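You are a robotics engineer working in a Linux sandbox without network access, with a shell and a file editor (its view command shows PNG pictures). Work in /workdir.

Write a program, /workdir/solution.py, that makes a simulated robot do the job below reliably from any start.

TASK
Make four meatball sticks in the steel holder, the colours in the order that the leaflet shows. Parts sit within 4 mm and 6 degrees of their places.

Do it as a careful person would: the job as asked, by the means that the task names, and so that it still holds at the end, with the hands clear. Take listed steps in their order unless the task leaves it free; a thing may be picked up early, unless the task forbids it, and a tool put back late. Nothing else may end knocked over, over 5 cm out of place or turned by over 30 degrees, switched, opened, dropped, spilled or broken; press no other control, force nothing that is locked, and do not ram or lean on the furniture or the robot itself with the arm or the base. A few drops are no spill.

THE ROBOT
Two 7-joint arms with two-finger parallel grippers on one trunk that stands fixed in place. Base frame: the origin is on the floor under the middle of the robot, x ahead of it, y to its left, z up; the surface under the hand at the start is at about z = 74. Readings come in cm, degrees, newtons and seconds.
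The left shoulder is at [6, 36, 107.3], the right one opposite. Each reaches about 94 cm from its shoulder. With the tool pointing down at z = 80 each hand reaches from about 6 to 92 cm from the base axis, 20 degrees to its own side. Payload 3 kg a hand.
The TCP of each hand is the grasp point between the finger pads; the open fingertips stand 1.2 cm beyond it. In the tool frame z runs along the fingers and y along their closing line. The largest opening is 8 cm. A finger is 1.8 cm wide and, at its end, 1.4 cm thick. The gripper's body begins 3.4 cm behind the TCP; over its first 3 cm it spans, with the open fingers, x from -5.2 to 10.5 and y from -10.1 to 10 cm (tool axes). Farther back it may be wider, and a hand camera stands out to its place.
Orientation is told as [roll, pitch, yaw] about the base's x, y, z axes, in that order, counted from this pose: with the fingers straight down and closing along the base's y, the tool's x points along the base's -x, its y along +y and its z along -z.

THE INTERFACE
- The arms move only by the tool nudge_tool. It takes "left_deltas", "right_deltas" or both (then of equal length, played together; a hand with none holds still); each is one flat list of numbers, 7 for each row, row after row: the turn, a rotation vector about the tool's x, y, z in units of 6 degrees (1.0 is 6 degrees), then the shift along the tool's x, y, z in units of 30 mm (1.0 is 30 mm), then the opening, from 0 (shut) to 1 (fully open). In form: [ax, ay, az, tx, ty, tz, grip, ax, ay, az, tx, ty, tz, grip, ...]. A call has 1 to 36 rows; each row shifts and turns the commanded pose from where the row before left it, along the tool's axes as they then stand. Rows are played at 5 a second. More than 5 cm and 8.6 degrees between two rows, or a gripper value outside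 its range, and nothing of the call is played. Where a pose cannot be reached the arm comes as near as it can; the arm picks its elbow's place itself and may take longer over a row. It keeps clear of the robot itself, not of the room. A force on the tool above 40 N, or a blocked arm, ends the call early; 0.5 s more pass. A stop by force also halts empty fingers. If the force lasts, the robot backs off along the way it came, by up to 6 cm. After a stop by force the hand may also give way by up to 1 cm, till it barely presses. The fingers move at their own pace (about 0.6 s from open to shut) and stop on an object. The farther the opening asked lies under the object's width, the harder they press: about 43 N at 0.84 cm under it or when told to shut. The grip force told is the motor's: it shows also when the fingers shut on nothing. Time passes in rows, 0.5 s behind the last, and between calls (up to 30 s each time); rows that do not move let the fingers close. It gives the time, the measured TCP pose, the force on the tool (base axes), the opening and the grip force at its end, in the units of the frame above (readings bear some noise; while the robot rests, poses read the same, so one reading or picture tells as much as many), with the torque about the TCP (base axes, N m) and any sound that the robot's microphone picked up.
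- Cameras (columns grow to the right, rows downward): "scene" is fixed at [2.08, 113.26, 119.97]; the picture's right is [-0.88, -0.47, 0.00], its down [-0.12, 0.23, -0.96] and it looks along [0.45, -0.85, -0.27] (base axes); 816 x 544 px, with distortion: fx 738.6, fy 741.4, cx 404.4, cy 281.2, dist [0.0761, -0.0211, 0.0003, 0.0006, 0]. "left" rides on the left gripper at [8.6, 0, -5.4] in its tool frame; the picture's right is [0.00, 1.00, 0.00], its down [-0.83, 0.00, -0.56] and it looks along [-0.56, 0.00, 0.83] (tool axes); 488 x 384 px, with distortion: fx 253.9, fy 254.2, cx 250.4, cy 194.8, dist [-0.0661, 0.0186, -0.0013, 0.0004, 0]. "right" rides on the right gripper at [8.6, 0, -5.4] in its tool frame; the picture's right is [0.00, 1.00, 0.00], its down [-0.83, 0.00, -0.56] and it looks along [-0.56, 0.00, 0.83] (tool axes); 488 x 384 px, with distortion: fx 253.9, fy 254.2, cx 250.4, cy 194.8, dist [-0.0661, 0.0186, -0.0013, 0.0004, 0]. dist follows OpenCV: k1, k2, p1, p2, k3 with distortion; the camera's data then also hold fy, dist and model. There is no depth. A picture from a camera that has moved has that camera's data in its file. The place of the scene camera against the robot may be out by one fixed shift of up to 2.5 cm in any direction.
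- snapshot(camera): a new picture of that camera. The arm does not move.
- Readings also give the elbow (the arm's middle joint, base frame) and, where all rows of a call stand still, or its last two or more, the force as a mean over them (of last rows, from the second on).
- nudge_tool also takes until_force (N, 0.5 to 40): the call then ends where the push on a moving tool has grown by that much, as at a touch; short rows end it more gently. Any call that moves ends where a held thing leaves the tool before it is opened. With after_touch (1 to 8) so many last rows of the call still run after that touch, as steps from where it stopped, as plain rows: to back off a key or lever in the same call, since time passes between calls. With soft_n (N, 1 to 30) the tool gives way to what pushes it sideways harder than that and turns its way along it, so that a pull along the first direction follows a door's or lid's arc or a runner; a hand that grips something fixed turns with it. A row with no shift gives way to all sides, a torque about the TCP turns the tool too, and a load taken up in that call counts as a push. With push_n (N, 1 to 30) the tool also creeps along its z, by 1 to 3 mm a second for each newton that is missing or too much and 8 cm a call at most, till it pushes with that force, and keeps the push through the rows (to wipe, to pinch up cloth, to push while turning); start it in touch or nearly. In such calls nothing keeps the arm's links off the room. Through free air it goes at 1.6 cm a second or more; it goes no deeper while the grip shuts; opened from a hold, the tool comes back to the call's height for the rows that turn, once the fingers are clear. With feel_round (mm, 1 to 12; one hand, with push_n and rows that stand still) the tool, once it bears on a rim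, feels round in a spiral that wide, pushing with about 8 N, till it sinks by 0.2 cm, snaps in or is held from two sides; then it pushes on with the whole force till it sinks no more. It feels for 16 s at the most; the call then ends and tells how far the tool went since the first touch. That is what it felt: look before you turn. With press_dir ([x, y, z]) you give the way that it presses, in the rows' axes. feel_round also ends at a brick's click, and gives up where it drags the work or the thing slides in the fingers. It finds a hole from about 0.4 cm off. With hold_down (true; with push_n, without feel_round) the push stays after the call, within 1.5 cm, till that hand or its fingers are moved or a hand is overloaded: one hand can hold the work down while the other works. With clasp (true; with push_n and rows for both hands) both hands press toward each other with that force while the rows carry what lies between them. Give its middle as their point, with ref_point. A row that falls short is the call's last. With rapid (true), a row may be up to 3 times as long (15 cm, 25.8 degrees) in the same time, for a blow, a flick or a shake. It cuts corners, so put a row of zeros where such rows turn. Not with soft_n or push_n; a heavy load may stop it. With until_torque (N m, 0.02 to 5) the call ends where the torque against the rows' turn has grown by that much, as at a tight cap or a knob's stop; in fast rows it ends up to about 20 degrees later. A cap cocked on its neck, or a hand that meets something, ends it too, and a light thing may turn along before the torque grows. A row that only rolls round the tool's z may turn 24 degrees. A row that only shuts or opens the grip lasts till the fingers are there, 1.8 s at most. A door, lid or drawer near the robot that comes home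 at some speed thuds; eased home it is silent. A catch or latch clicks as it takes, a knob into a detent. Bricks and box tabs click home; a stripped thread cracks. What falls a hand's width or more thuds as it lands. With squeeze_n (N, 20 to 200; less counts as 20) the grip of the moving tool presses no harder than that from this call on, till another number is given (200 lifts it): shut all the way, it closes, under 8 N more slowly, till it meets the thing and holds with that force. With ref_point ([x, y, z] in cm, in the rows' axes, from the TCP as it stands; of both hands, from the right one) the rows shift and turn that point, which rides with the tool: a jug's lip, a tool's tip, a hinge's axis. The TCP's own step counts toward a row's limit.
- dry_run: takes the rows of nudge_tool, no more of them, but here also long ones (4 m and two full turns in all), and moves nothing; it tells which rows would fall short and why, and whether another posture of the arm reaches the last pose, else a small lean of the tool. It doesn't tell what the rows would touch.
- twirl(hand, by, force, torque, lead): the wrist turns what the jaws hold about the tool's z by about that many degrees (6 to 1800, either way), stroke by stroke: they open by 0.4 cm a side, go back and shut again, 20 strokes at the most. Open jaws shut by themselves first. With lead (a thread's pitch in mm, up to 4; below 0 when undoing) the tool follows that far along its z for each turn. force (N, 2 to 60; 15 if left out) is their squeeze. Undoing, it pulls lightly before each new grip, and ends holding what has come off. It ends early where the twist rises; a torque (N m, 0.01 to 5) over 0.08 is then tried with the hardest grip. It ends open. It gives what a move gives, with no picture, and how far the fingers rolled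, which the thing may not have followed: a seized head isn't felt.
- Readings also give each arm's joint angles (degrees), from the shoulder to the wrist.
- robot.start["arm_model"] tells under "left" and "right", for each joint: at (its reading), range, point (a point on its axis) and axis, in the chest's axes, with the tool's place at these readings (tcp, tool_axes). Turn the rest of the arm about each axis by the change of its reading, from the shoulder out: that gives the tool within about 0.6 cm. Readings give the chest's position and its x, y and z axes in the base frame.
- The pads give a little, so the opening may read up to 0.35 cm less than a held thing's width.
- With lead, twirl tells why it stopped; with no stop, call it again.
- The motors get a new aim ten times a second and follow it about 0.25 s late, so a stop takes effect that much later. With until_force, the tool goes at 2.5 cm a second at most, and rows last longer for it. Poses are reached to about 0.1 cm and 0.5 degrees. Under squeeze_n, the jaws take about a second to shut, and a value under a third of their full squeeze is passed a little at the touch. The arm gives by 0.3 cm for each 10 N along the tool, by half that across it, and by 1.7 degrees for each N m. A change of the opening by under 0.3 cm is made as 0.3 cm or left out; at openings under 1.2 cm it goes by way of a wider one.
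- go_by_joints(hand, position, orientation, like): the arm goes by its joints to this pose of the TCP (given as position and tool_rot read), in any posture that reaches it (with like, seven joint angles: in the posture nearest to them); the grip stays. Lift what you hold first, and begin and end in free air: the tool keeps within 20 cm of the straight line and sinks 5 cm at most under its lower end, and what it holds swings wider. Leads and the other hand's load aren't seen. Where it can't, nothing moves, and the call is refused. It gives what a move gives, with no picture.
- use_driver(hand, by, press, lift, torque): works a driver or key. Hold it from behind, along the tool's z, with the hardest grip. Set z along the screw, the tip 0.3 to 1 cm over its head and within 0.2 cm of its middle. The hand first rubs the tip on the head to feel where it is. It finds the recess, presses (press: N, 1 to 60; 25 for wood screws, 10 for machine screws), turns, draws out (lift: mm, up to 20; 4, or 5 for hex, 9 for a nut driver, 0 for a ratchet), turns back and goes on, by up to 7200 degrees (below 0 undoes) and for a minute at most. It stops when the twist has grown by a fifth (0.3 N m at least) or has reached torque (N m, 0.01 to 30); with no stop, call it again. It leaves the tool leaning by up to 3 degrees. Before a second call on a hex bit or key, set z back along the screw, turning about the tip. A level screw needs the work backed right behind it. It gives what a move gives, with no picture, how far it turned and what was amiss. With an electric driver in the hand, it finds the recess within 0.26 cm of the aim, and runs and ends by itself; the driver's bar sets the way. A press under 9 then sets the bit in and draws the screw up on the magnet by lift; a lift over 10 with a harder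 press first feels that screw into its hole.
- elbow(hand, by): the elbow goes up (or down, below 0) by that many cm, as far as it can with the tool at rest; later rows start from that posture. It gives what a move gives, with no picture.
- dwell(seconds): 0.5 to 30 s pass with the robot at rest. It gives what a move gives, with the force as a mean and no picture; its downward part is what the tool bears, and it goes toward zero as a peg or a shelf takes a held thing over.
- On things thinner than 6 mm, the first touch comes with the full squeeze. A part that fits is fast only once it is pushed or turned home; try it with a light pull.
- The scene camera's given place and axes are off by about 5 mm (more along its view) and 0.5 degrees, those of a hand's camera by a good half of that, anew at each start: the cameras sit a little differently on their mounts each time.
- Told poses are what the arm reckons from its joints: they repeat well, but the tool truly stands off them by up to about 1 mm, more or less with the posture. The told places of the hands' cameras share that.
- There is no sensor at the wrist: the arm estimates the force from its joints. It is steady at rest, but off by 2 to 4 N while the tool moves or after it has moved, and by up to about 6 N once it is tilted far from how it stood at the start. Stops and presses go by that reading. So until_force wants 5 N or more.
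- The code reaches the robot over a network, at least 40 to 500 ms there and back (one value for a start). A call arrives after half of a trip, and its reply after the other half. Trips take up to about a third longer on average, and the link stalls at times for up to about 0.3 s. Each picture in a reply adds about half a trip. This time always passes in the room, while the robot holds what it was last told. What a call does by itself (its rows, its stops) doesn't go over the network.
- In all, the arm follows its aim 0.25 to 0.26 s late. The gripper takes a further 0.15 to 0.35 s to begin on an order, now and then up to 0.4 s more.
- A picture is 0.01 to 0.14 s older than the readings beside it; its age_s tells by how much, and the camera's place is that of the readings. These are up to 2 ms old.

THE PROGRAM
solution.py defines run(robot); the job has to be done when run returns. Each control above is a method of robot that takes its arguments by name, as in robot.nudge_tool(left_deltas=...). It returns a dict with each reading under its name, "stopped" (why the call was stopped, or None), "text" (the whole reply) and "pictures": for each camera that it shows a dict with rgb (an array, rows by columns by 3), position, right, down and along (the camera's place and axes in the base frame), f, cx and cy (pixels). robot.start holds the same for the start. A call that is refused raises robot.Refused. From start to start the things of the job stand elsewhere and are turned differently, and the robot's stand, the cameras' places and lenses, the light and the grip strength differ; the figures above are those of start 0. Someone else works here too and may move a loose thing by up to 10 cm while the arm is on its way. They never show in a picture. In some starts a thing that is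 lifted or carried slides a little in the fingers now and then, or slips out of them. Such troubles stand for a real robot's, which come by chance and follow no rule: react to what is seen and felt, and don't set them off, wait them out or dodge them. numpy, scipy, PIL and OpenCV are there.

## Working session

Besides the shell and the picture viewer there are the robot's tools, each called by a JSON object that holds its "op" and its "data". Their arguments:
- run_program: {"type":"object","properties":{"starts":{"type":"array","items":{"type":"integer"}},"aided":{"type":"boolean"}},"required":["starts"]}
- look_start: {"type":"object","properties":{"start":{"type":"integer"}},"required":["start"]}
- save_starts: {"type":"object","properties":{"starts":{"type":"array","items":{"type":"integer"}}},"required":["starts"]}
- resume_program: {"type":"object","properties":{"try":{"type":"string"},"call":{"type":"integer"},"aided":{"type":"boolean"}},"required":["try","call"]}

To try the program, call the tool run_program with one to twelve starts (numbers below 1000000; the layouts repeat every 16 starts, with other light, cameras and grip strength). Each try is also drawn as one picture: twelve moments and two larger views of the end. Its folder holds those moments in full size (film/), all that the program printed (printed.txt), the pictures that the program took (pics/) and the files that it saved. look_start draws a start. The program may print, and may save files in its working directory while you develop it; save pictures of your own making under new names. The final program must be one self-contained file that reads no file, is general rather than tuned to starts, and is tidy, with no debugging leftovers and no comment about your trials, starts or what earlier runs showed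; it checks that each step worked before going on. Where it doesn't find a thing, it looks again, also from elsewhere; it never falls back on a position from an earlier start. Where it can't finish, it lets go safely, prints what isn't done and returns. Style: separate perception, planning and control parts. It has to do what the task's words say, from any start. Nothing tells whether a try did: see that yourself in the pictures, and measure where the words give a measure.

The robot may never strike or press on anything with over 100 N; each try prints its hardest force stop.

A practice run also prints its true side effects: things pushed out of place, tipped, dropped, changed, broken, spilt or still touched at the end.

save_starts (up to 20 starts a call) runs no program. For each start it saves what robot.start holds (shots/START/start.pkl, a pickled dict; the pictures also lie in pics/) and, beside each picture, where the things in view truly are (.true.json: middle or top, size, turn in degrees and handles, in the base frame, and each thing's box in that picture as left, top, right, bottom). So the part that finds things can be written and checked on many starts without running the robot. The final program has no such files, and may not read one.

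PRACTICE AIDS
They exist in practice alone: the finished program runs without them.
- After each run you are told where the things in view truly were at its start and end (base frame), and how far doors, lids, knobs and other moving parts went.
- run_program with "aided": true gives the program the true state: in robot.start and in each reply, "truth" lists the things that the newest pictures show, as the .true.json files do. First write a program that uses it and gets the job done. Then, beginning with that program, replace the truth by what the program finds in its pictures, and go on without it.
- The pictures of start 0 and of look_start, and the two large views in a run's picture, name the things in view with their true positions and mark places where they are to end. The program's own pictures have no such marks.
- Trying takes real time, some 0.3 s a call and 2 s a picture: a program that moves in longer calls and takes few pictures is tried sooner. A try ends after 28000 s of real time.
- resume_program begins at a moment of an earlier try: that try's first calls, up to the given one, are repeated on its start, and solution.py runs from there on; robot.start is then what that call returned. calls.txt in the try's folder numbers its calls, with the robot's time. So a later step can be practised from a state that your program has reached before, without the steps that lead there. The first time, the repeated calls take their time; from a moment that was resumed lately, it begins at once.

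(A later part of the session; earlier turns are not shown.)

```bash
cd /workdir && grep LEAN runs/022_*/out.txt; awk 'length>120' src/*.py; wc -l src/*.py; cat build.sh
```

```text
runs/022_start13/out.txt:LEAN natural [0.18 0.11] 3 [('stick', array([ 0.12, -0.02]), 1), ('black', array([ 0.02, -0.02]), 0), ('prawn', array([ 0.12, -0.02]), 0), ('fish', array([0.02, 0.08]), 0)]
runs/022_start13/out.txt:LEAN leant 3 [('stick', array([0.02, 0.08]), 2), ('black', array([ 0.02, -0.02]), 0), ('prawn', array([0.12, 0.08]), 0), ('fish', array([0.02, 0.18]), 0)]
runs/022_start13/out.txt:LEAN after 3 [('stick', array([ 0.02, -0.02]), 0), ('black', array([ 0.02, -0.02]), 0), ('prawn', array([0.02, 0.08]), 0), ('fish', array([0.02, 0.08]), 0)]
runs/022_start13/out.txt:LEAN natural [-0.04  0.1 ] 2 [('stick', array([-0.07, -0.02]), 1), ('fish', array([-0.07,  0.08]), 0), ('black', array([-0.07, -0.02]), 0), ('prawn', array([-0.07, -0.02]), 0)]
runs/022_start13/out.txt:LEAN leant 2 [('stick', array([ 0.03, -0.02]), 0), ('fish', array([ 0.13, -0.02]), 0), ('black', array([ 0.03, -0.12]), 0), ('prawn', array([ 0.03, -0.02]), 0)]
runs/022_start13/out.txt:LEAN after 2 [('stick', array([ 0.03, -0.02]), 0), ('fish', array([ 0.13, -0.02]), 0), ('black', array([ 0.03, -0.12]), 0), ('prawn', array([ 0.03, -0.02]), 0)]
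runs/022_start13/out.txt:LEAN natural [-0.11  0.06] 1 [('stick', array([-0.06, -0.02]), 1), ('prawn', array([-0.06,  0.08]), 0), ('fish', array([0.04, 0.08]), 0), ('black', array([-0.16, -0.02]), 0)]
runs/022_start13/out.txt:LEAN leant 1 [('stick', array([ 0.04, -0.12]), 0), ('prawn', array([ 0.04, -0.12]), 0), ('fish', array([ 0.04, -0.02]), 0), ('black', array([ 0.04, -0.12]), 0)]
runs/022_start13/out.txt:LEAN after 1 [('stick', array([ 0.04, -0.12]), 0), ('prawn', array([ 0.04, -0.12]), 0), ('fish', array([ 0.04, -0.02]), 0), ('black', array([ 0.04, -0.12]), 0)]
runs/022_start13/out.txt:LEAN natural [0.14 0.03] 0 [('stick', array([-0.05, -0.02]), 0), ('black', array([-0.05, -0.02]), 0), ('prawn', array([-0.05, -0.02]), 0), ('fish', array([0.05, 0.08]), 0)]
runs/022_start13/out.txt:LEAN leant 0 [('stick', array([ 0.05, -0.02]), 0), ('black', array([-0.05, -0.02]), 0), ('prawn', array([ 0.05, -0.02]), 0), ('fish', array([0.05, 0.08]), 0)]
runs/022_start13/out.txt:LEAN after 0 [('stick', array([ 0.05, -0.02]), 0), ('black', array([-0.05, -0.02]), 0), ('prawn', array([ 0.05, -0.02]), 0), ('fish', array([0.05, 0.08]), 0)]
runs/022_start2/out.txt:LEAN natural [0.03 0.02] 0 [('stick', array([-0.02, -0.03]), 0), ('black', array([ 0.08, -0.03]), 0), ('prawn', array([-0.02,  0.07]), 0), ('fish', array([-0.02,  0.07]), 0)]
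runs/022_start2/out.txt:LEAN leant 0 [('stick', array([-0.02,  0.07]), 1), ('black', array([-0.02,  0.07]), 0), ('prawn', array([-0.12,  0.17]), 0), ('fish', array([-0.02,  0.17]), 0)]
runs/022_start2/out.txt:LEAN after 0 [('stick', array([-0.02,  0.07]), 1), ('black', array([-0.02,  0.07]), 0), ('prawn', array([-0.12,  0.17]), 0), ('fish', array([-0.02,  0.17]), 0)]
runs/022_start2/out.txt:LEAN natural [0.05 0.05] 1 [('stick', array([0.08, 0.07]), 0), ('fish', array([0.08, 0.07]), 0), ('black', array([-0.02, -0.03]), 0), ('prawn', array([ 0.08, -0.03]), 0)]
runs/022_start2/out.txt:LEAN leant 1 [('stick', array([-0.02, -0.03]), 0), ('fish', array([ 0.08, -0.03]), 0), ('black', array([-0.02, -0.03]), 0), ('prawn', array([ 0.08, -0.03]), 0)]
runs/022_start2/out.txt:LEAN after 1 [('stick', array([-0.02, -0.03]), 0), ('fish', array([ 0.08, -0.03]), 0), ('black', array([-0.02, -0.03]), 0), ('prawn', array([ 0.08, -0.03]), 0)]
runs/022_start2/out.txt:LEAN natural [-0.02 -0.03] 2 [('stick', array([-0.03, -0.03]), 0), ('fish', array([-0.03,  0.07]), 0), ('prawn', array([-0.03, -0.03]), 0), ('black', array([-0.03, -0.13]), 0)]
runs/022_start2/out.txt:LEAN leant 2 [('stick', array([-0.03, -0.03]), 0), ('fish', array([0.07, 0.07]), 0), ('prawn', array([-0.03, -0.03]), 0), ('black', array([-0.03, -0.03]), 0)]
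runs/022_start2/out.txt:LEAN after 2 [('stick', array([-0.03, -0.03]), 0), ('fish', array([0.07, 0.07]), 0), ('prawn', array([-0.03, -0.03]), 0), ('black', array([-0.03, -0.03]), 0)]
runs/022_start2/out.txt:LEAN natural [ 0.06 -0.01] 3 [('stick', array([-0.03, -0.03]), 0), ('black', array([-0.03, -0.13]), 0), ('prawn', array([-0.03, -0.03]), 0), ('fish', array([-0.03, -0.03]), 0)]
runs/022_start2/out.txt:LEAN leant 3 [('stick', array([-0.03,  0.07]), 0), ('black', array([-0.13, -0.03]), 0), ('prawn', array([-0.03,  0.07]), 0), ('fish', array([-0.03,  0.07]), 0)]
runs/022_start2/out.txt:LEAN after 3 [('stick', array([-0.03,  0.07]), 0), ('black', array([-0.13, -0.03]), 0), ('prawn', array([-0.03,  0.07]), 0), ('fish', array([-0.03,  0.07]), 0)]
runs/022_start6/out.txt:LEAN natural [-0.12  0.04] 3 [('stick', array([-0.02, -0.07]), 0), ('prawn', array([-0.02, -0.07]), 0), ('black', array([ 0.08, -0.07]), 0), ('fish', array([ 0.08, -0.07]), 0)]
runs/022_start6/out.txt:LEAN leant 3 [('stick', array([ 0.08, -0.17]), 0), ('prawn', array([ 0.08, -0.07]), 0), ('black', array([ 0.08, -0.07]), 0), ('fish', array([-0.02, -0.07]), 0)]
runs/022_start6/out.txt:LEAN after 3 [('stick', array([ 0.08, -0.17]), 0), ('prawn', array([ 0.08, -0.07]), 0), ('black', array([ 0.08, -0.07]), 0), ('fish', array([-0.02, -0.07]), 0)]
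runs/022_start6/out.txt:LEAN natural [-0.16  0.01] 2 [('stick', array([ 0.01, -0.07]), 1), ('black', array([ 0.01, -0.07]), 0), ('fish', array([-0.09, -0.17]), 0), ('prawn', array([ 0.01, -0.07]), 0)]
runs/022_start6/out.txt:LEAN leant 2 [('stick', array([ 0.01, -0.07]), 1), ('black', array([ 0.01, -0.07]), 0), ('fish', array([-0.09, -0.07]), 0), ('prawn', array([ 0.01, -0.07]), 0)]
runs/022_start6/out.txt:LEAN after 2 [('stick', array([ 0.01, -0.07]), 1), ('black', array([ 0.01, -0.07]), 0), ('fish', array([-0.09, -0.07]), 0), ('prawn', array([ 0.01, -0.07]), 0)]
runs/022_start6/out.txt:LEAN natural [-0.18  0.07] 1 [('stick', array([ 0.04, -0.07]), 1), ('fish', array([ 0.04, -0.07]), 0), ('prawn', array([-0.06, -0.07]), 0), ('black', array([-0.06, -0.07]), 0)]
runs/022_start6/out.txt:LEAN leant 1 [('stick', array([0.04, 0.03]), 2), ('fish', array([ 0.14, -0.07]), 0), ('prawn', array([0.04, 0.03]), 0), ('black', array([0.04, 0.03]), 0)]
runs/022_start6/out.txt:LEAN after 1 [('stick', array([ 0.14, -0.07]), 0), ('fish', array([0.14, 0.03]), 0), ('prawn', array([0.14, 0.03]), 0), ('black', array([0.14, 0.03]), 0)]
runs/022_start6/out.txt:LEAN natural [-0.02  0.04] 0 [('stick', array([ 0.07, -0.07]), 0), ('black', array([ 0.07, -0.07]), 0), ('prawn', array([ 0.07, -0.17]), 0), ('fish', array([ 0.07, -0.07]), 0)]
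runs/022_start6/out.txt:LEAN leant 0 [('stick', array([ 0.17, -0.07]), 0), ('black', array([ 0.07, -0.07]), 0), ('prawn', array([ 0.07, -0.07]), 0), ('fish', array([ 0.07, -0.07]), 0)]
runs/022_start6/out.txt:LEAN after 0 [('stick', array([ 0.17, -0.07]), 0), ('black', array([ 0.07, -0.07]), 0), ('prawn', array([ 0.07, -0.07]), 0), ('fish', array([ 0.07, -0.07]), 0)]
runs/022_start9/out.txt:LEAN natural [-0.01 -0.01] 3 [('stick', array([-0.09, -0.08]), 0), ('fish', array([-0.09,  0.02]), 0), ('prawn', array([-0.09,  0.02]), 0), ('black', array([-0.09, -0.08]), 0)]
runs/022_start9/out.txt:LEAN leant 3 [('stick', array([-0.09,  0.12]), 1), ('fish', array([-0.09,  0.12]), 0), ('prawn', array([-0.09,  0.12]), 0), ('black', array([-0.09,  0.02]), 0)]
runs/022_start9/out.txt:LEAN after 3 [('stick', array([-0.09,  0.12]), 1), ('fish', array([-0.09,  0.12]), 0), ('prawn', array([-0.09,  0.12]), 0), ('black', array([-0.09,  0.02]), 0)]
runs/022_start9/out.txt:LEAN natural [-0.12  0.03] 2 [('stick', array([-0.19,  0.02]), 0), ('black', array([-0.09,  0.02]), 0), ('prawn', array([-0.09,  0.02]), 0), ('fish', array([-0.19,  0.02]), 0)]
runs/022_start9/out.txt:LEAN leant 2 [('stick', array([-0.09,  0.02]), 0), ('black', array([-0.09,  0.02]), 0), ('prawn', array([-0.09,  0.02]), 0), ('fish', array([-0.09,  0.02]), 0)]
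runs/022_start9/out.txt:LEAN after 2 [('stick', array([-0.09,  0.02]), 0), ('black', array([-0.09,  0.02]), 0), ('prawn', array([-0.09,  0.02]), 0), ('fish', array([-0.09,  0.02]), 0)]
runs/022_start9/out.txt:LEAN natural [-0.02 -0.  ] 1 [('stick', array([-0.08,  0.02]), 0), ('prawn', array([-0.08,  0.02]), 0), ('black', array([-0.08, -0.08]), 0), ('fish', array([ 0.02, -0.08]), 0)]
runs/022_start9/out.txt:LEAN leant 1 [('stick', array([-0.08,  0.02]), 1), ('prawn', array([-0.08,  0.12]), 0), ('black', array([-0.18,  0.02]), 0), ('fish', array([-0.08,  0.02]), 0)]
runs/022_start9/out.txt:LEAN after 1 [('stick', array([-0.08,  0.02]), 1), ('prawn', array([-0.08,  0.12]), 0), ('black', array([-0.18,  0.02]), 0), ('fish', array([-0.08,  0.02]), 0)]
runs/022_start9/out.txt:LEAN natural [0.01 0.  ] 0 [('stick', array([-0.08,  0.02]), 0), ('black', array([-0.18, -0.08]), 0), ('fish', array([-0.18, -0.08]), 0), ('prawn', array([-0.08, -0.08]), 0)]
runs/022_start9/out.txt:LEAN leant 0 [('stick', array([-0.08,  0.02]), 0), ('black', array([-0.18, -0.08]), 0), ('fish', array([-0.08, -0.08]), 0), ('prawn', array([-0.08, -0.08]), 0)]
runs/022_start9/out.txt:LEAN after 0 [('stick', array([-0.08,  0.02]), 0), ('black', array([-0.18, -0.08]), 0), ('fish', array([-0.08, -0.08]), 0), ('prawn', array([-0.08, -0.08]), 0)]
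    95 src/a_head.py
   106 src/b_view.py
    57 src/c_calib.py
   147 src/d_holder.py
   170 src/e_ball.py
   241 src/f_stick.py
    69 src/g_leaflet.py
    80 src/h_scene.py
   489 src/i_plan.py
    98 src/j_arm.py
   592 src/k_job.py
  2144 total
cd /workdir; cat src/*.py > solution.py; [ "$1" = final ] || cat dev/tail.py >> solution.py; [ -f "dev/$1.py" ] && cat dev/$1.py >> solution.py; python -m py_compile solution.py
```

```bash
cd /workdir && ls src dev runs | head -150
```

```text
dev:
b9.py
base.py
base2.py
c1.py
c2.py
c3.py
cam.py
data.py
drop.py
dropb.py
dropc.py
dropd.py
e1.py
e2.py
e3.py
e4.py
e5.py
e6.py
ed.py
env.py
f1.py
f2.py
f3.py
f4.py
f5.py
f6.py
f7.py
f8.py
g1.py
g2.py
g3.py
g4.py
g5.py
g6.py
g7.py
h1.py
h2.py
h3.py
h4.py
h5.py
h7.py
jam.py
lean.py
mont.py
p1.py
p3.py
p4.py
p_ball.py
q1.py
q2.py
q3.py
q4.py
q5.py
q6.py
r1.py
r2.py
s1.py
shove.py
show.py
t1.py
t2.py
tail.py
two.sh
u1.py
u2.py
u3.py
u4.py
u5.py

runs:
002_start14
003_start0
004_start0
005_start1
005_start9
006_start10
006_start14
006_start15
006_start29
006_start5
006_start6
007_start0
008_start0
009_start0
009_start1
009_start2
009_start3
010_start3
010_start7
011_start11
011_start12
011_start2
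011_start3
012_start10
012_start4
012_start5
012_start6
012_start8
012_start9
013_start13
013_start7
014_start11
014_start12
015_start11
015_start3
016_start10
016_start5
017_start0
017_start2
017_start5
017_start9
018_start10
018_start5
019_start0
019_start7
020_start100
020_start101
020_start102
020_start103
020_start104
020_start105
020_start106
020_start107
021_start108
021_start109
021_start110
021_start111
021_start112
021_start113
021_start114
021_start115
021_start1237
021_start2345
021_start34570
021_start45678
022_start13
022_start2
022_start6
022_start9

src:
a_head.py
b_view.py
c_calib.py
d_holder.py
e_ball.py
f_stick.py
g_leaflet.py
h_scene.py
```

```bash
cd /workdir && sh build.sh final && wc -l solution.py && sed -n 1,520p solution.py
```

```text
2144 solution.py
"""Make four meatball sticks in the steel holder, in the leaflet's order of colours.

Parts: geometry, perception, planning, control, and the job that ties them together.
Lengths are in cm and angles in degrees. A pose is [x, y, z, roll, pitch, yaw] in the base frame.
"""
import itertools
from dataclasses import dataclass, field, replace
from functools import partial

import cv2
import numpy as np
from scipy import ndimage
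from scipy.optimize import least_squares
from scipy.sparse.csgraph import dijkstra
from scipy.spatial.distance import cdist
from scipy.spatial.transform import Rotation

# ======================================================================================
# Geometry: sizes of the parts and of the robot, and small helpers
# ======================================================================================

TABLE_Z = 74.0                      # nominal; the true level is measured from the holder
TRAY_FLOOR, TRAY_RIM = 0.9, 1.3     # heights over the table, as are the next four
PLATE_TOP, SOCKET_TOP, BORE_TOP, BORE_BOTTOM = 2.3, 5.3, 4.9, 2.3
PLATE_HALF = np.array([13.0, 3.0])
SOCKET_PITCH = 6.5
STICK_LENGTH, STICK_RADIUS, POINT_LENGTH = 14.0, 0.2, 1.2
BALL_RADIUS, BALL_HALF = 1.4, 1.2
STICKS, LAYERS = 4, 3
LEAFLET_LEAN, LEAFLET_HALF = np.radians(30), 21.0
SHELF_HEIGHT = 39.5
MAX_OPENING, SQUEEZE = 8.0, 20.0
PRAWN, FISH, BLACK, STICK = "prawn ball", "fish ball", "black meatball", "stick"

UP = np.array([0.0, 0.0, 1.0])
TOOL_DOWN = np.diag([-1.0, 1.0, -1.0])
CAMERA_PLACE = np.array([8.62, 0.0, -5.43])
CAMERA_AXES = Rotation.from_euler("zy", [90.0, -34.26], degrees=True).as_matrix()
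SHOULDER = {"left": np.array([6.0, 36.0, 107.3]), "right": np.array([6.0, -36.0, 107.3])}


def unit(v):
    v = np.asarray(v, float)
    return v / np.linalg.norm(v, axis=-1, keepdims=True)


def heading(degrees):
    """The level unit vector at this angle from the base's x."""
    return np.array([np.cos(np.radians(degrees)), np.sin(np.radians(degrees)), 0.0])


def bearing(v):
    return np.degrees(np.arctan2(v[1], v[0]))


def angle_between(a, b):
    return np.degrees(np.arccos(np.clip(np.dot(unit(a), unit(b)), -1, 1)))


def across(v):
    """Two unit vectors square to v (or to each row of v) and to each other."""
    first = unit(np.cross(v, [0.31, 0.95, 0.02]))
    return first, np.cross(unit(v), first)


def axes_of(pose):
    """The tool's axes, as columns, at this pose."""
    return Rotation.from_euler("xyz", pose[3:], degrees=True).as_matrix() @ TOOL_DOWN


def eye_of(pose):
    """The place of the hand's camera at this pose."""
    return pose[:3] + axes_of(pose) @ CAMERA_PLACE


def make_pose(place, yaw=0.0, pitch=0.0):
    return np.array([*place, 0.0, pitch, yaw], float)


def shifted(pose, shift):
    return np.r_[pose[:3] + shift, pose[3:]]


def raised(pose, distance):
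    return shifted(pose, distance * UP)


def leading(flags):
    """How many flags are true before the first false one."""
    return np.argmin(np.r_[flags, False])


def box_corners(low, high):
    return np.array(list(itertools.product(*zip(low, high))), float)


# ======================================================================================
# Perception
# ======================================================================================

class View:
    """One picture with its camera model; for a hand's camera also the tool's pose."""

    def __init__(self, picture, opening=None, mount_error=np.zeros(6)):
        self.picture, self.opening = picture, opening
        self.rgb = picture["rgb"].astype(np.float32)
        self.smooth = blur(self.rgb, 0.8)
        red, green, blue = np.moveaxis(np.log(self.smooth + 12), 2, 0)
        self.lightness = np.maximum(red, green)
        self.warmth, self.redness = red - blue, red - green
        self.matrix = np.array([[picture["f"], 0, picture["cx"]],
                                [0, picture.get("fy", picture["f"]), picture["cy"]], [0, 0, 1.0]])
        self.dist = np.asarray(picture.get("dist", np.zeros(5)), float)
        self.told_origin = np.asarray(picture["position"], float)
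        self.told_axes = np.array([picture["right"], picture["down"], picture["along"]], float).T
        self.tool_axes = self.told_axes @ CAMERA_AXES.T
        self.tcp = self.told_origin - self.tool_axes @ CAMERA_PLACE
        self.remount(mount_error)
        self.free = self._free_of_fingers()

    def remount(self, error):
        """Correct the told camera by a shift (tool axes) and a turn (camera axes, degrees)."""
        self.origin = self.told_origin + self.tool_axes @ error[:3]
        self.axes = self.told_axes @ Rotation.from_rotvec(error[3:], degrees=True).as_matrix()

    def from_tool(self, points):
        return self.tcp + np.asarray(points) @ self.tool_axes.T

    def to_tool(self, points):
        return (np.asarray(points) - self.tcp) @ self.tool_axes

    def project(self, points):
        """Pixels of base-frame points; what lies behind or far aside lands outside the picture."""
        q = (np.asarray(points) - self.origin) @ self.axes
        depth = np.maximum(q[..., 2], 1e-3)
        x, y = np.clip(q[..., 0] / depth, -1.7, 1.7), np.clip(q[..., 1] / depth, -1.7, 1.7)
        k1, k2, p1, p2, k3 = self.dist
        r2 = x * x + y * y
        gain = 1 + r2 * (k1 + r2 * (k2 + r2 * k3))
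        u = x * gain + 2 * p1 * x * y + p2 * (r2 + 2 * x * x)
        v = y * gain + p1 * (r2 + 2 * y * y) + 2 * p2 * x * y
        return np.stack([u, v], -1) * np.diag(self.matrix)[:2] + self.matrix[:2, 2]

    def rays(self, pixels):
        pixels = np.asarray(pixels, float)
        flat = cv2.undistortPointsIter(pixels.reshape(-1, 1, 2), self.matrix, self.dist, None, None,
                                       (cv2.TERM_CRITERIA_COUNT, 12, 0))[:, 0]
        return unit(np.c_[flat, np.ones(len(flat))] @ self.axes.T).reshape(*pixels.shape[:-1], 3)

    def on_level(self, pixels, z):
        """Where the pixels' rays meet the level z; rays that don't go down end far away."""
        rays = self.rays(pixels)
        return self.origin + rays * ((z - self.origin[2]) / np.minimum(rays[..., 2:], -0.02))

    def sees(self, pixels):
        """Which pixels lie in the picture and are not hidden by the camera's own fingers."""
        return sample(self.free, pixels) > 0.99

    def _free_of_fingers(self):
        free = np.ones(self.rgb.shape[:2], np.float32)
        if self.opening is not None:
            half = self.opening / 2
            for side in (-1, 1):
                tip = box_corners([-1.0, half - 0.1, -0.8], [1.0, half + 1.5, 1.3])
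                root = box_corners([-1.1, half + 0.6, -3.6], [1.2, half + 2.9, -2.0])
                pixels = self.project(self.from_tool(np.r_[tip, root] * [1, side, 1]))
                cv2.fillConvexPoly(free, cv2.convexHull(np.round(pixels).astype(np.int32)), 0)
        return free


def sample(image, pixels):
    """Bilinear values of an image at an array of pixels; zero outside of it."""
    flat = np.asarray(pixels, np.float32).reshape(-1, 2)
    count = len(flat)
    grid = np.pad(flat, ((0, -count % 512), (0, 0))).reshape(-1, 512, 2)
    values = cv2.remap(image, grid, None, cv2.INTER_LINEAR)
    return values.reshape(-1, *image.shape[2:])[:count].reshape(np.shape(pixels)[:-1] + image.shape[2:])


def blur(image, sigma):
    return cv2.GaussianBlur(image, (0, 0), sigma)


def disc(size):
    return cv2.getStructuringElement(cv2.MORPH_ELLIPSE, (size, size))


def crest(profiles):
    """The highest point of each row, to a fraction of a step, and its value."""
    rows = np.arange(len(profiles))
    at = profiles[:, 1:-1].argmax(1) + 1
    before, top, after = (profiles[rows, at + k] for k in (-1, 0, 1))
    bend = np.minimum(before - 2 * top + after, -1e-9)
    return at + np.clip((before - after) / (2 * bend), -1, 1), top


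def peaks(score, spacing, least):
    """Indices of the local maxima of a map that pass a least value, best first."""
    found = np.argwhere((score == ndimage.maximum_filter(score, spacing)) & (score > least))
    return found[np.argsort(-score[tuple(found.T)])]


# ---- a hand camera's mount, from the finger pads ---------------------------------------

def pad_edges(opening):
    """Points on the edges of the two black pads, and their outward normals (tool frame)."""
    front, end, back, top, waist = 0.875, 0.96, 0.93, -0.54, 0.83
    edges = [((front, 0.15, end), (front, back - 0.15, end), (0, 0, 1)),
             ((front, back, end - 0.2), (front, back, top + 0.15), (0, 1, 0)),
             ((-front, 0.15, top), (-front, waist - 0.15, top), (-1, 0, 0)),
             ((0.5, waist, top), (-0.6, waist, top), (0, 1, 0))]
    points = np.array([np.linspace(a, b, 8) for a, b, _ in edges]) + [0, opening / 2, 0]
    normals = np.array([[normal] for *_, normal in edges], float)
    mirror = [1, -1, 1]
    return np.r_[points, points * mirror], np.r_[normals, normals * mirror]


def calibrate_mount(views):
    """The mount error that lays the pads' model over the pads in pictures of one hand's camera.

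    Gives the error and how far the edges then still miss, in cm.
    """
    steps = np.arange(-0.9, 0.91, 0.075)
    shifts = np.array(list(itertools.product(steps, repeat=3)))
    contrast = np.zeros(len(shifts))
    for view in views:
        view.remount(np.zeros(6))
        image = blur(np.log(view.rgb.mean(2) + 5), 1.2)
        points, normals = pad_edges(view.opening)
        for way in (-1, 1):
            probe = (points + 0.12 * way * normals)[:, ::3].reshape(-1, 3)
            contrast += way * sample(image, view.project(view.from_tool(probe - shifts[:, None]))).sum(1)
    error = np.r_[shifts[contrast.argmax()], 0, 0, 0]

    for reach in (0.2, 0.12):
        offsets, seen = np.linspace(-reach, reach, 21), []
        for view in views:
            view.remount(error)
            points, normals = pad_edges(view.opening)
            probe = points[:, :, None] + normals[:, :, None] * offsets[:, None]
            profiles = sample(blur(view.rgb.mean(2), 0.8), view.project(view.from_tool(probe)))
            at, _ = crest(np.gradient(profiles.mean(1), axis=1))
            edge = points + normals * np.interp(at, range(len(offsets)), offsets)[:, None, None]
            ends = view.project(view.from_tool(edge[:, [0, -1]]))
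            normal = unit(ends[:, 1] - ends[:, 0])[:, ::-1] * [1, -1]
            seen.append((view, points.mean(1), ends.mean(1), normal))

        def misses(error):
            gaps = []
            for view, points, pixels, normal in seen:
                view.remount(error)
                gaps.append(((view.project(view.from_tool(points)) - pixels) * normal).sum(1))
            return np.concatenate(gaps)

        error = least_squares(lambda e: np.r_[misses(e), e[3:] * [6, 6, 1]], error,
                              loss="cauchy", f_scale=0.5).x
    return error, np.median(np.abs(misses(error))) * np.linalg.norm(CAMERA_PLACE) / views[0].matrix[0, 0]


# ---- tray and holder -----------------------------------------------------------------

@dataclass
class Frame:
    """A level frame: a thing's middle, the way of its long side, and its half sizes."""
    origin: np.ndarray
    yaw: float
    half: np.ndarray

    @property
    def axes(self):
        return np.array([heading(self.yaw), heading(self.yaw + 90), UP]).T

    @property
    def corners(self):
        return self.outer(np.c_[[[1, 1], [1, -1], [-1, -1], [-1, 1]] * self.half, np.zeros(4)])

    def outer(self, local):
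        return self.origin + np.asarray(local) @ self.axes.T

    def inner(self, points):
        return (np.asarray(points) - self.origin) @ self.axes

    def outside(self, points):
        """How far the points lie outside the outline, seen from above (below 0: inside)."""
        return (np.abs(self.inner(points)[..., :2]) - self.half).max(-1)


def is_green(rgb):
    return (rgb[..., 1] > 1.3 * rgb[..., 0]) & (rgb[..., 1] > 1.15 * rgb[..., 2]) & (rgb[..., 1] > 25)


def is_red(rgb):
    """Red, as against a prawn ball's orange."""
    red, green, blue = np.moveaxis(rgb, -1, 0)
    return (red > 1.5 * green) & (red * blue > 1.4 * green ** 2) & (red > 25)


def plan_view(views, test, z):
    """A grid of points at level z and the share of the views in which each passes a colour test."""
    x, y = np.meshgrid(np.arange(25, 110, 0.25), np.arange(-80, 80, 0.25), indexing="ij")
    points = np.dstack([x, y, np.full(x.shape, z)])
    passed, seen = np.zeros(x.shape), np.zeros(x.shape)
    for view in views:
        pixels = view.project(points)
        weight = view.sees(pixels) / np.linalg.norm(points - view.origin, axis=2) ** 3
        passed += weight * sample(test(view.smooth).astype(np.float32), pixels)
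        seen += weight
    return points, np.where(seen > 0, passed / np.maximum(seen, 1e-12), np.nan)


def largest_patch(points, mask, width):
    """The box round the largest part of a mask that is at least this wide, or None."""
    brush = disc(int(4 * width) | 1)
    labels, count = ndimage.label(cv2.morphologyEx(mask.astype(np.uint8), cv2.MORPH_OPEN, brush))
    if count == 0:
        return None
    patch = points[labels == np.bincount(labels.ravel())[1:].argmax() + 1]
    middle, size, yaw = cv2.minAreaRect(patch[:, :2].astype(np.float32))
    yaw = (yaw + (90 if size[1] > size[0] else 0)) % 180
    return Frame(np.r_[middle, patch[0, 2]], yaw, np.array(sorted(size, reverse=True)) / 2)


def find_tray(views, table_z):
    points, green = plan_view(views, is_green, table_z + TRAY_FLOOR)
    tray = largest_patch(points, green > 0.5, 2.0)
    return tray if tray is not None and tray.half[0] > PLATE_HALF[0] else None


def find_holder(views, tray, table_z):
    """The holder's rough frame, on the table, with the long axis toward the red end; or None."""
    points, green = plan_view(views, is_green, table_z + PLATE_TOP)
    plate = largest_patch(points, (green < 0.5) & (tray.outside(points) < -1.5), 4.0)
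    if plate is None or np.abs(plate.half - PLATE_HALF).max() > 2.5:
        return None
    _, red = plan_view(views, is_red, table_z + PLATE_TOP + 0.5)
    along = plate.inner(points[(red > 0.3) & (plate.outside(points) < 2.0)])[:, 0]
    if len(along) < 20:
        return None
    return Frame(np.r_[plate.origin[:2], table_z], plate.yaw - 180 * (np.median(along) < 0), PLATE_HALF)


def socket_place(holder, index, height):
    """A point on a socket's axis, at a height over the table; sockets count from the red end."""
    return holder.outer([((STICKS - 1) / 2 - index) * SOCKET_PITCH, 0, height])


def layer_height(layer):
    """The height over the table of a ball's centre on a stick."""
    return SOCKET_TOP + BALL_HALF * (2 * layer + 1)


def fit_holder(views, holder):
    """Fit the holder's frame to the dark bores of its empty sockets; None if they are not found."""
    steps = np.arange(-2.0, 2.01, 0.05)
    patch = np.dstack([*np.meshgrid(steps, steps, indexing="ij"), np.zeros((len(steps),) * 2)])
    within = np.linalg.norm(patch, axis=2) < 1.3
    sightings = []
    for view, index in itertools.product(views, range(STICKS)):
        points = socket_place(holder, index, BORE_TOP) + patch
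        pixels = view.project(points)
        if view.sees(pixels[within]).all() and angle_between(view.origin - points[0, 0], UP) < 42:
            light = sample(view.lightness, pixels)
            depth = (blur(light, 7.0) - blur(light, 2.0)) * within
            if depth.max() > 0.15:
                bore = np.average(points, axis=(0, 1), weights=np.maximum(depth - 0.8 * depth.max(), 0))
                sightings.append((index, view.origin, unit(bore - view.origin)))
    if len({index for index, *_ in sightings}) < 3:
        return None

    def misses(p):
        frame = Frame(p[:3], p[3], PLATE_HALF)
        return np.array([np.cross(ray, socket_place(frame, index, BORE_TOP) - origin)
                         for index, origin, ray in sightings])

    best = least_squares(lambda p: np.r_[misses(p).ravel(), 0.2 * (p[2] - holder.origin[2])],
                         np.r_[holder.origin, holder.yaw], loss="soft_l1", f_scale=0.06).x
    return Frame(best[:3], best[3], PLATE_HALF) if np.median(np.linalg.norm(misses(best), axis=1)) < 0.15 else None


def fit_plate(views, holder):
    """Fit the holder's frame to three edges of its plate against the tray, whatever it holds; or None."""
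    length, width = PLATE_HALF
    edges = [((1 - length, -width), (length - 2, -width)), ((length - 2, width), (1 - length, width)),
             ((-length, width - 0.3), (-length, 0.3 - width))]
    outline = np.array([np.linspace([*a, PLATE_TOP], [*b, PLATE_TOP], 24) for a, b in edges])
    normals = unit(np.cross(outline[:, -1:] - outline[:, :1], UP))
    greens = [blur(is_green(view.smooth).astype(np.float32), 1.0) for view in views]

    def placed(p):
        return Frame(np.r_[p[:2], holder.origin[2]], p[2], PLATE_HALF)

    best = np.r_[holder.origin[:2], holder.yaw]
    for reach in (2.0, 0.8):
        offsets = np.arange(-reach, reach, 0.05)
        probes = placed(best).outer(outline[:, :, None] + normals[:, :, None] * offsets[:, None])
        rises = np.gradient([sample(green, view.project(probes)) for view, green in zip(views, greens)], axis=-1)
        at, rise = (a.reshape(rises.shape[:-1]) for a in crest(rises.reshape(-1, len(offsets))))
        seen = placed(best).outer(outline + normals * (offsets[0] + 0.05 * at[..., None]))

        def misses(p):
            return ((placed(p).inner(seen) - outline) * normals).sum(-1)

        best = least_squares(lambda p: misses(p)[rise > 0.05], best, loss="cauchy", f_scale=0.1).x
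    shown = ((np.abs(misses(best)) < 0.15) & (rise > 0.05)).mean(2).max(0)
    return placed(best) if shown.min() > 0.5 else None


# ---- balls ---------------------------------------------------------------------------

@dataclass(eq=False)
class Ball:
    centre: np.ndarray
    colour: str
    trust: float = 3.0
    distance: float = 50.0      # from which the centre was seen
    axis: np.ndarray = None     # of the hole, where that is known


def outline_rays(view, centres, angles, sizes=(1.0,)):
    """Rays (centre, angle, size) that graze balls of these relative sizes at these centres."""
    line = np.atleast_2d(centres) - view.origin
    first, second = across(line)
    ring = (np.cos(angles)[:, None] * first[:, None] + np.sin(angles)[:, None] * second[:, None])
    sine = np.clip(BALL_RADIUS * np.asarray(sizes) / np.linalg.norm(line, axis=1)[:, None], 0, 0.9)
    return (ring[:, :, None] * sine[:, None, :, None]
            + unit(line)[:, None, None] * np.sqrt(1 - sine ** 2)[:, None, :, None])


def in_plain_sight(view, centre):
    rays = outline_rays(view, centre, np.linspace(0, 2 * np.pi, 12), (0.5, 1.3))
    return view.sees(view.project(view.origin + rays)).all()


def ball_likeness(view, centres):
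    """For each centre, the share of a ball's outline that is warmer, or darker, within than without."""
    angles = np.linspace(0, 2 * np.pi, 16, endpoint=False)
    pixels = view.project(view.origin + outline_rays(view, centres, angles, (0.65, 1.3)))
    seen = view.sees(pixels).all(2) & ~is_red(sample(view.smooth, pixels[:, :, 1]))
    step = np.diff(sample(np.dstack([view.warmth + view.redness, view.lightness]), pixels), axis=2)[:, :, 0]
    warmer = (np.tanh(-step[..., 0] / 0.09) * seen).sum(1)
    darker = (np.tanh(step[..., 1] / 0.4) * seen).sum(1)
    return np.maximum(warmer, darker) / np.maximum(seen.sum(1), 0.75 * len(angles))


def fit_ball(view, centre, axis=None, doubt=3.0):
    """Fit a ball's outline near a centre. Gives the centre and the share of the outline found."""
    angles, expected = np.linspace(0, 2 * np.pi, 72, endpoint=False), centre
    image = np.dstack([30 * view.lightness, 60 * view.warmth, 90 * view.redness])
    for reach in (0.3, 0.15, 0.1):
        radius = view.matrix[0, 0] * BALL_RADIUS / np.linalg.norm(centre - view.origin)
        reach = max(reach, 2.0 / radius)
        sizes = np.linspace(1 - reach, 1 + reach, int(4 * reach * radius) + 3)
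        rays = outline_rays(view, centre, angles, sizes)[0]
        pixels = view.project(view.origin + rays)
        slope = np.linalg.norm(np.gradient(sample(image, pixels), axis=1), axis=2)
        at, strength = crest(slope)
        use = view.sees(pixels[:, [0, -1]]).all(1)
        if axis is not None:
            use &= np.abs(unit(rays[:, -1] - rays[:, 0]) @ axis) < 0.93
        if use.sum() < 16:
            return centre, 0.0
        edge = unit(rays[:, 0] + (rays[:, -1] - rays[:, 0]) * (at / (len(sizes) - 1))[:, None])[use]
        weight = np.minimum(strength[use] / 1.5, 1)

        def misses(c):
            gap = np.linalg.norm(np.cross(edge, c - view.origin), axis=1) - BALL_RADIUS
            return gap * radius / BALL_RADIUS

        centre = least_squares(lambda c: np.r_[weight * misses(c), (c - expected) / doubt], centre,
                               loss="cauchy", f_scale=0.4 + reach * radius / 8).x
    hits = (np.abs(misses(centre)) < 0.5 + 0.02 * radius) & (strength[use] > 0.5)
    return centre, hits.sum() / max(use.sum(), 30)


def face_colours(view, centre, sizes):
    """The median colour over rings round a ball's centre; None where they are all hidden."""
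    rays = outline_rays(view, centre, np.linspace(0, 2 * np.pi, 24), sizes)
    pixels = view.project(view.origin + rays.reshape(-1, 3))
    seen = view.sees(pixels)
    return np.median(sample(view.rgb, pixels[seen]), axis=0) if seen.any() else None


def ball_colour(view, centre):
    """Which kind a loose ball is; None if it has the colour of none."""
    face, ground = (face_colours(view, centre, sizes) for sizes in ((0.4, 0.6, 0.8), (1.6, 1.9, 2.2)))
    if face is None or ground is None or face[1] > 1.25 * face[0]:
        return None
    if face[0] > 1.25 * face[1] and face[0] > 1.8 * face[2]:
        return PRAWN
    whole = np.median(view.rgb[::4, ::4], axis=(0, 1))
    return FISH if face[0] > 0.78 * np.sqrt(ground.max() * whole.max()) else BLACK


def resting_place(view, centre, tray, holder):
    """The point of the line of sight to a ball at which it would rest: on the holder's plate, the tray or the table."""
    on_plate, on_tray, on_table = (view.on_level(view.project(centre), holder.origin[2] + height + BALL_HALF)
                                   for height in (PLATE_TOP, TRAY_FLOOR, 0))
    places = [on_tray if tray.outside(on_tray) < 0 else on_table] if holder.outside(on_tray) > 0.5 else []
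    to_sockets = [np.linalg.norm(socket_place(holder, k, PLATE_TOP + BALL_HALF) - on_plate) for k in range(STICKS)]
    if holder.outside(on_plate) < 0 and min(to_sockets) > 1.7:
        places.append(on_plate)
    return min(places, key=lambda place: np.linalg.norm(place - centre), default=None)


def spot_balls(view, tray, holder):
    """The balls that one picture shows at rest."""
    height, width = view.free.shape
    pixels = np.dstack(np.meshgrid(np.arange(0, width, 2.5), np.arange(0, height, 2.5)))
    centres = view.on_level(pixels, holder.origin[2] + BALL_HALF + TRAY_FLOOR)
    near = np.linalg.norm(centres - view.origin, axis=2) < 58
    score = np.zeros(near.shape)
    if near.any():
        score[near] = ball_likeness(view, centres[near])
    found = []
    for i, j in peaks(blur(score, 0.8), 7, 0.6)[:24]:
        centre, share = fit_ball(view, centres[i, j])
        place, trust = resting_place(view, centre, tray, holder), share * ball_likeness(view, centre)[0]
        if place is not None and trust > 0.55:
            distance = np.linalg.norm(place - view.origin)
            if np.linalg.norm(centre - place) < 0.14 * distance:
```

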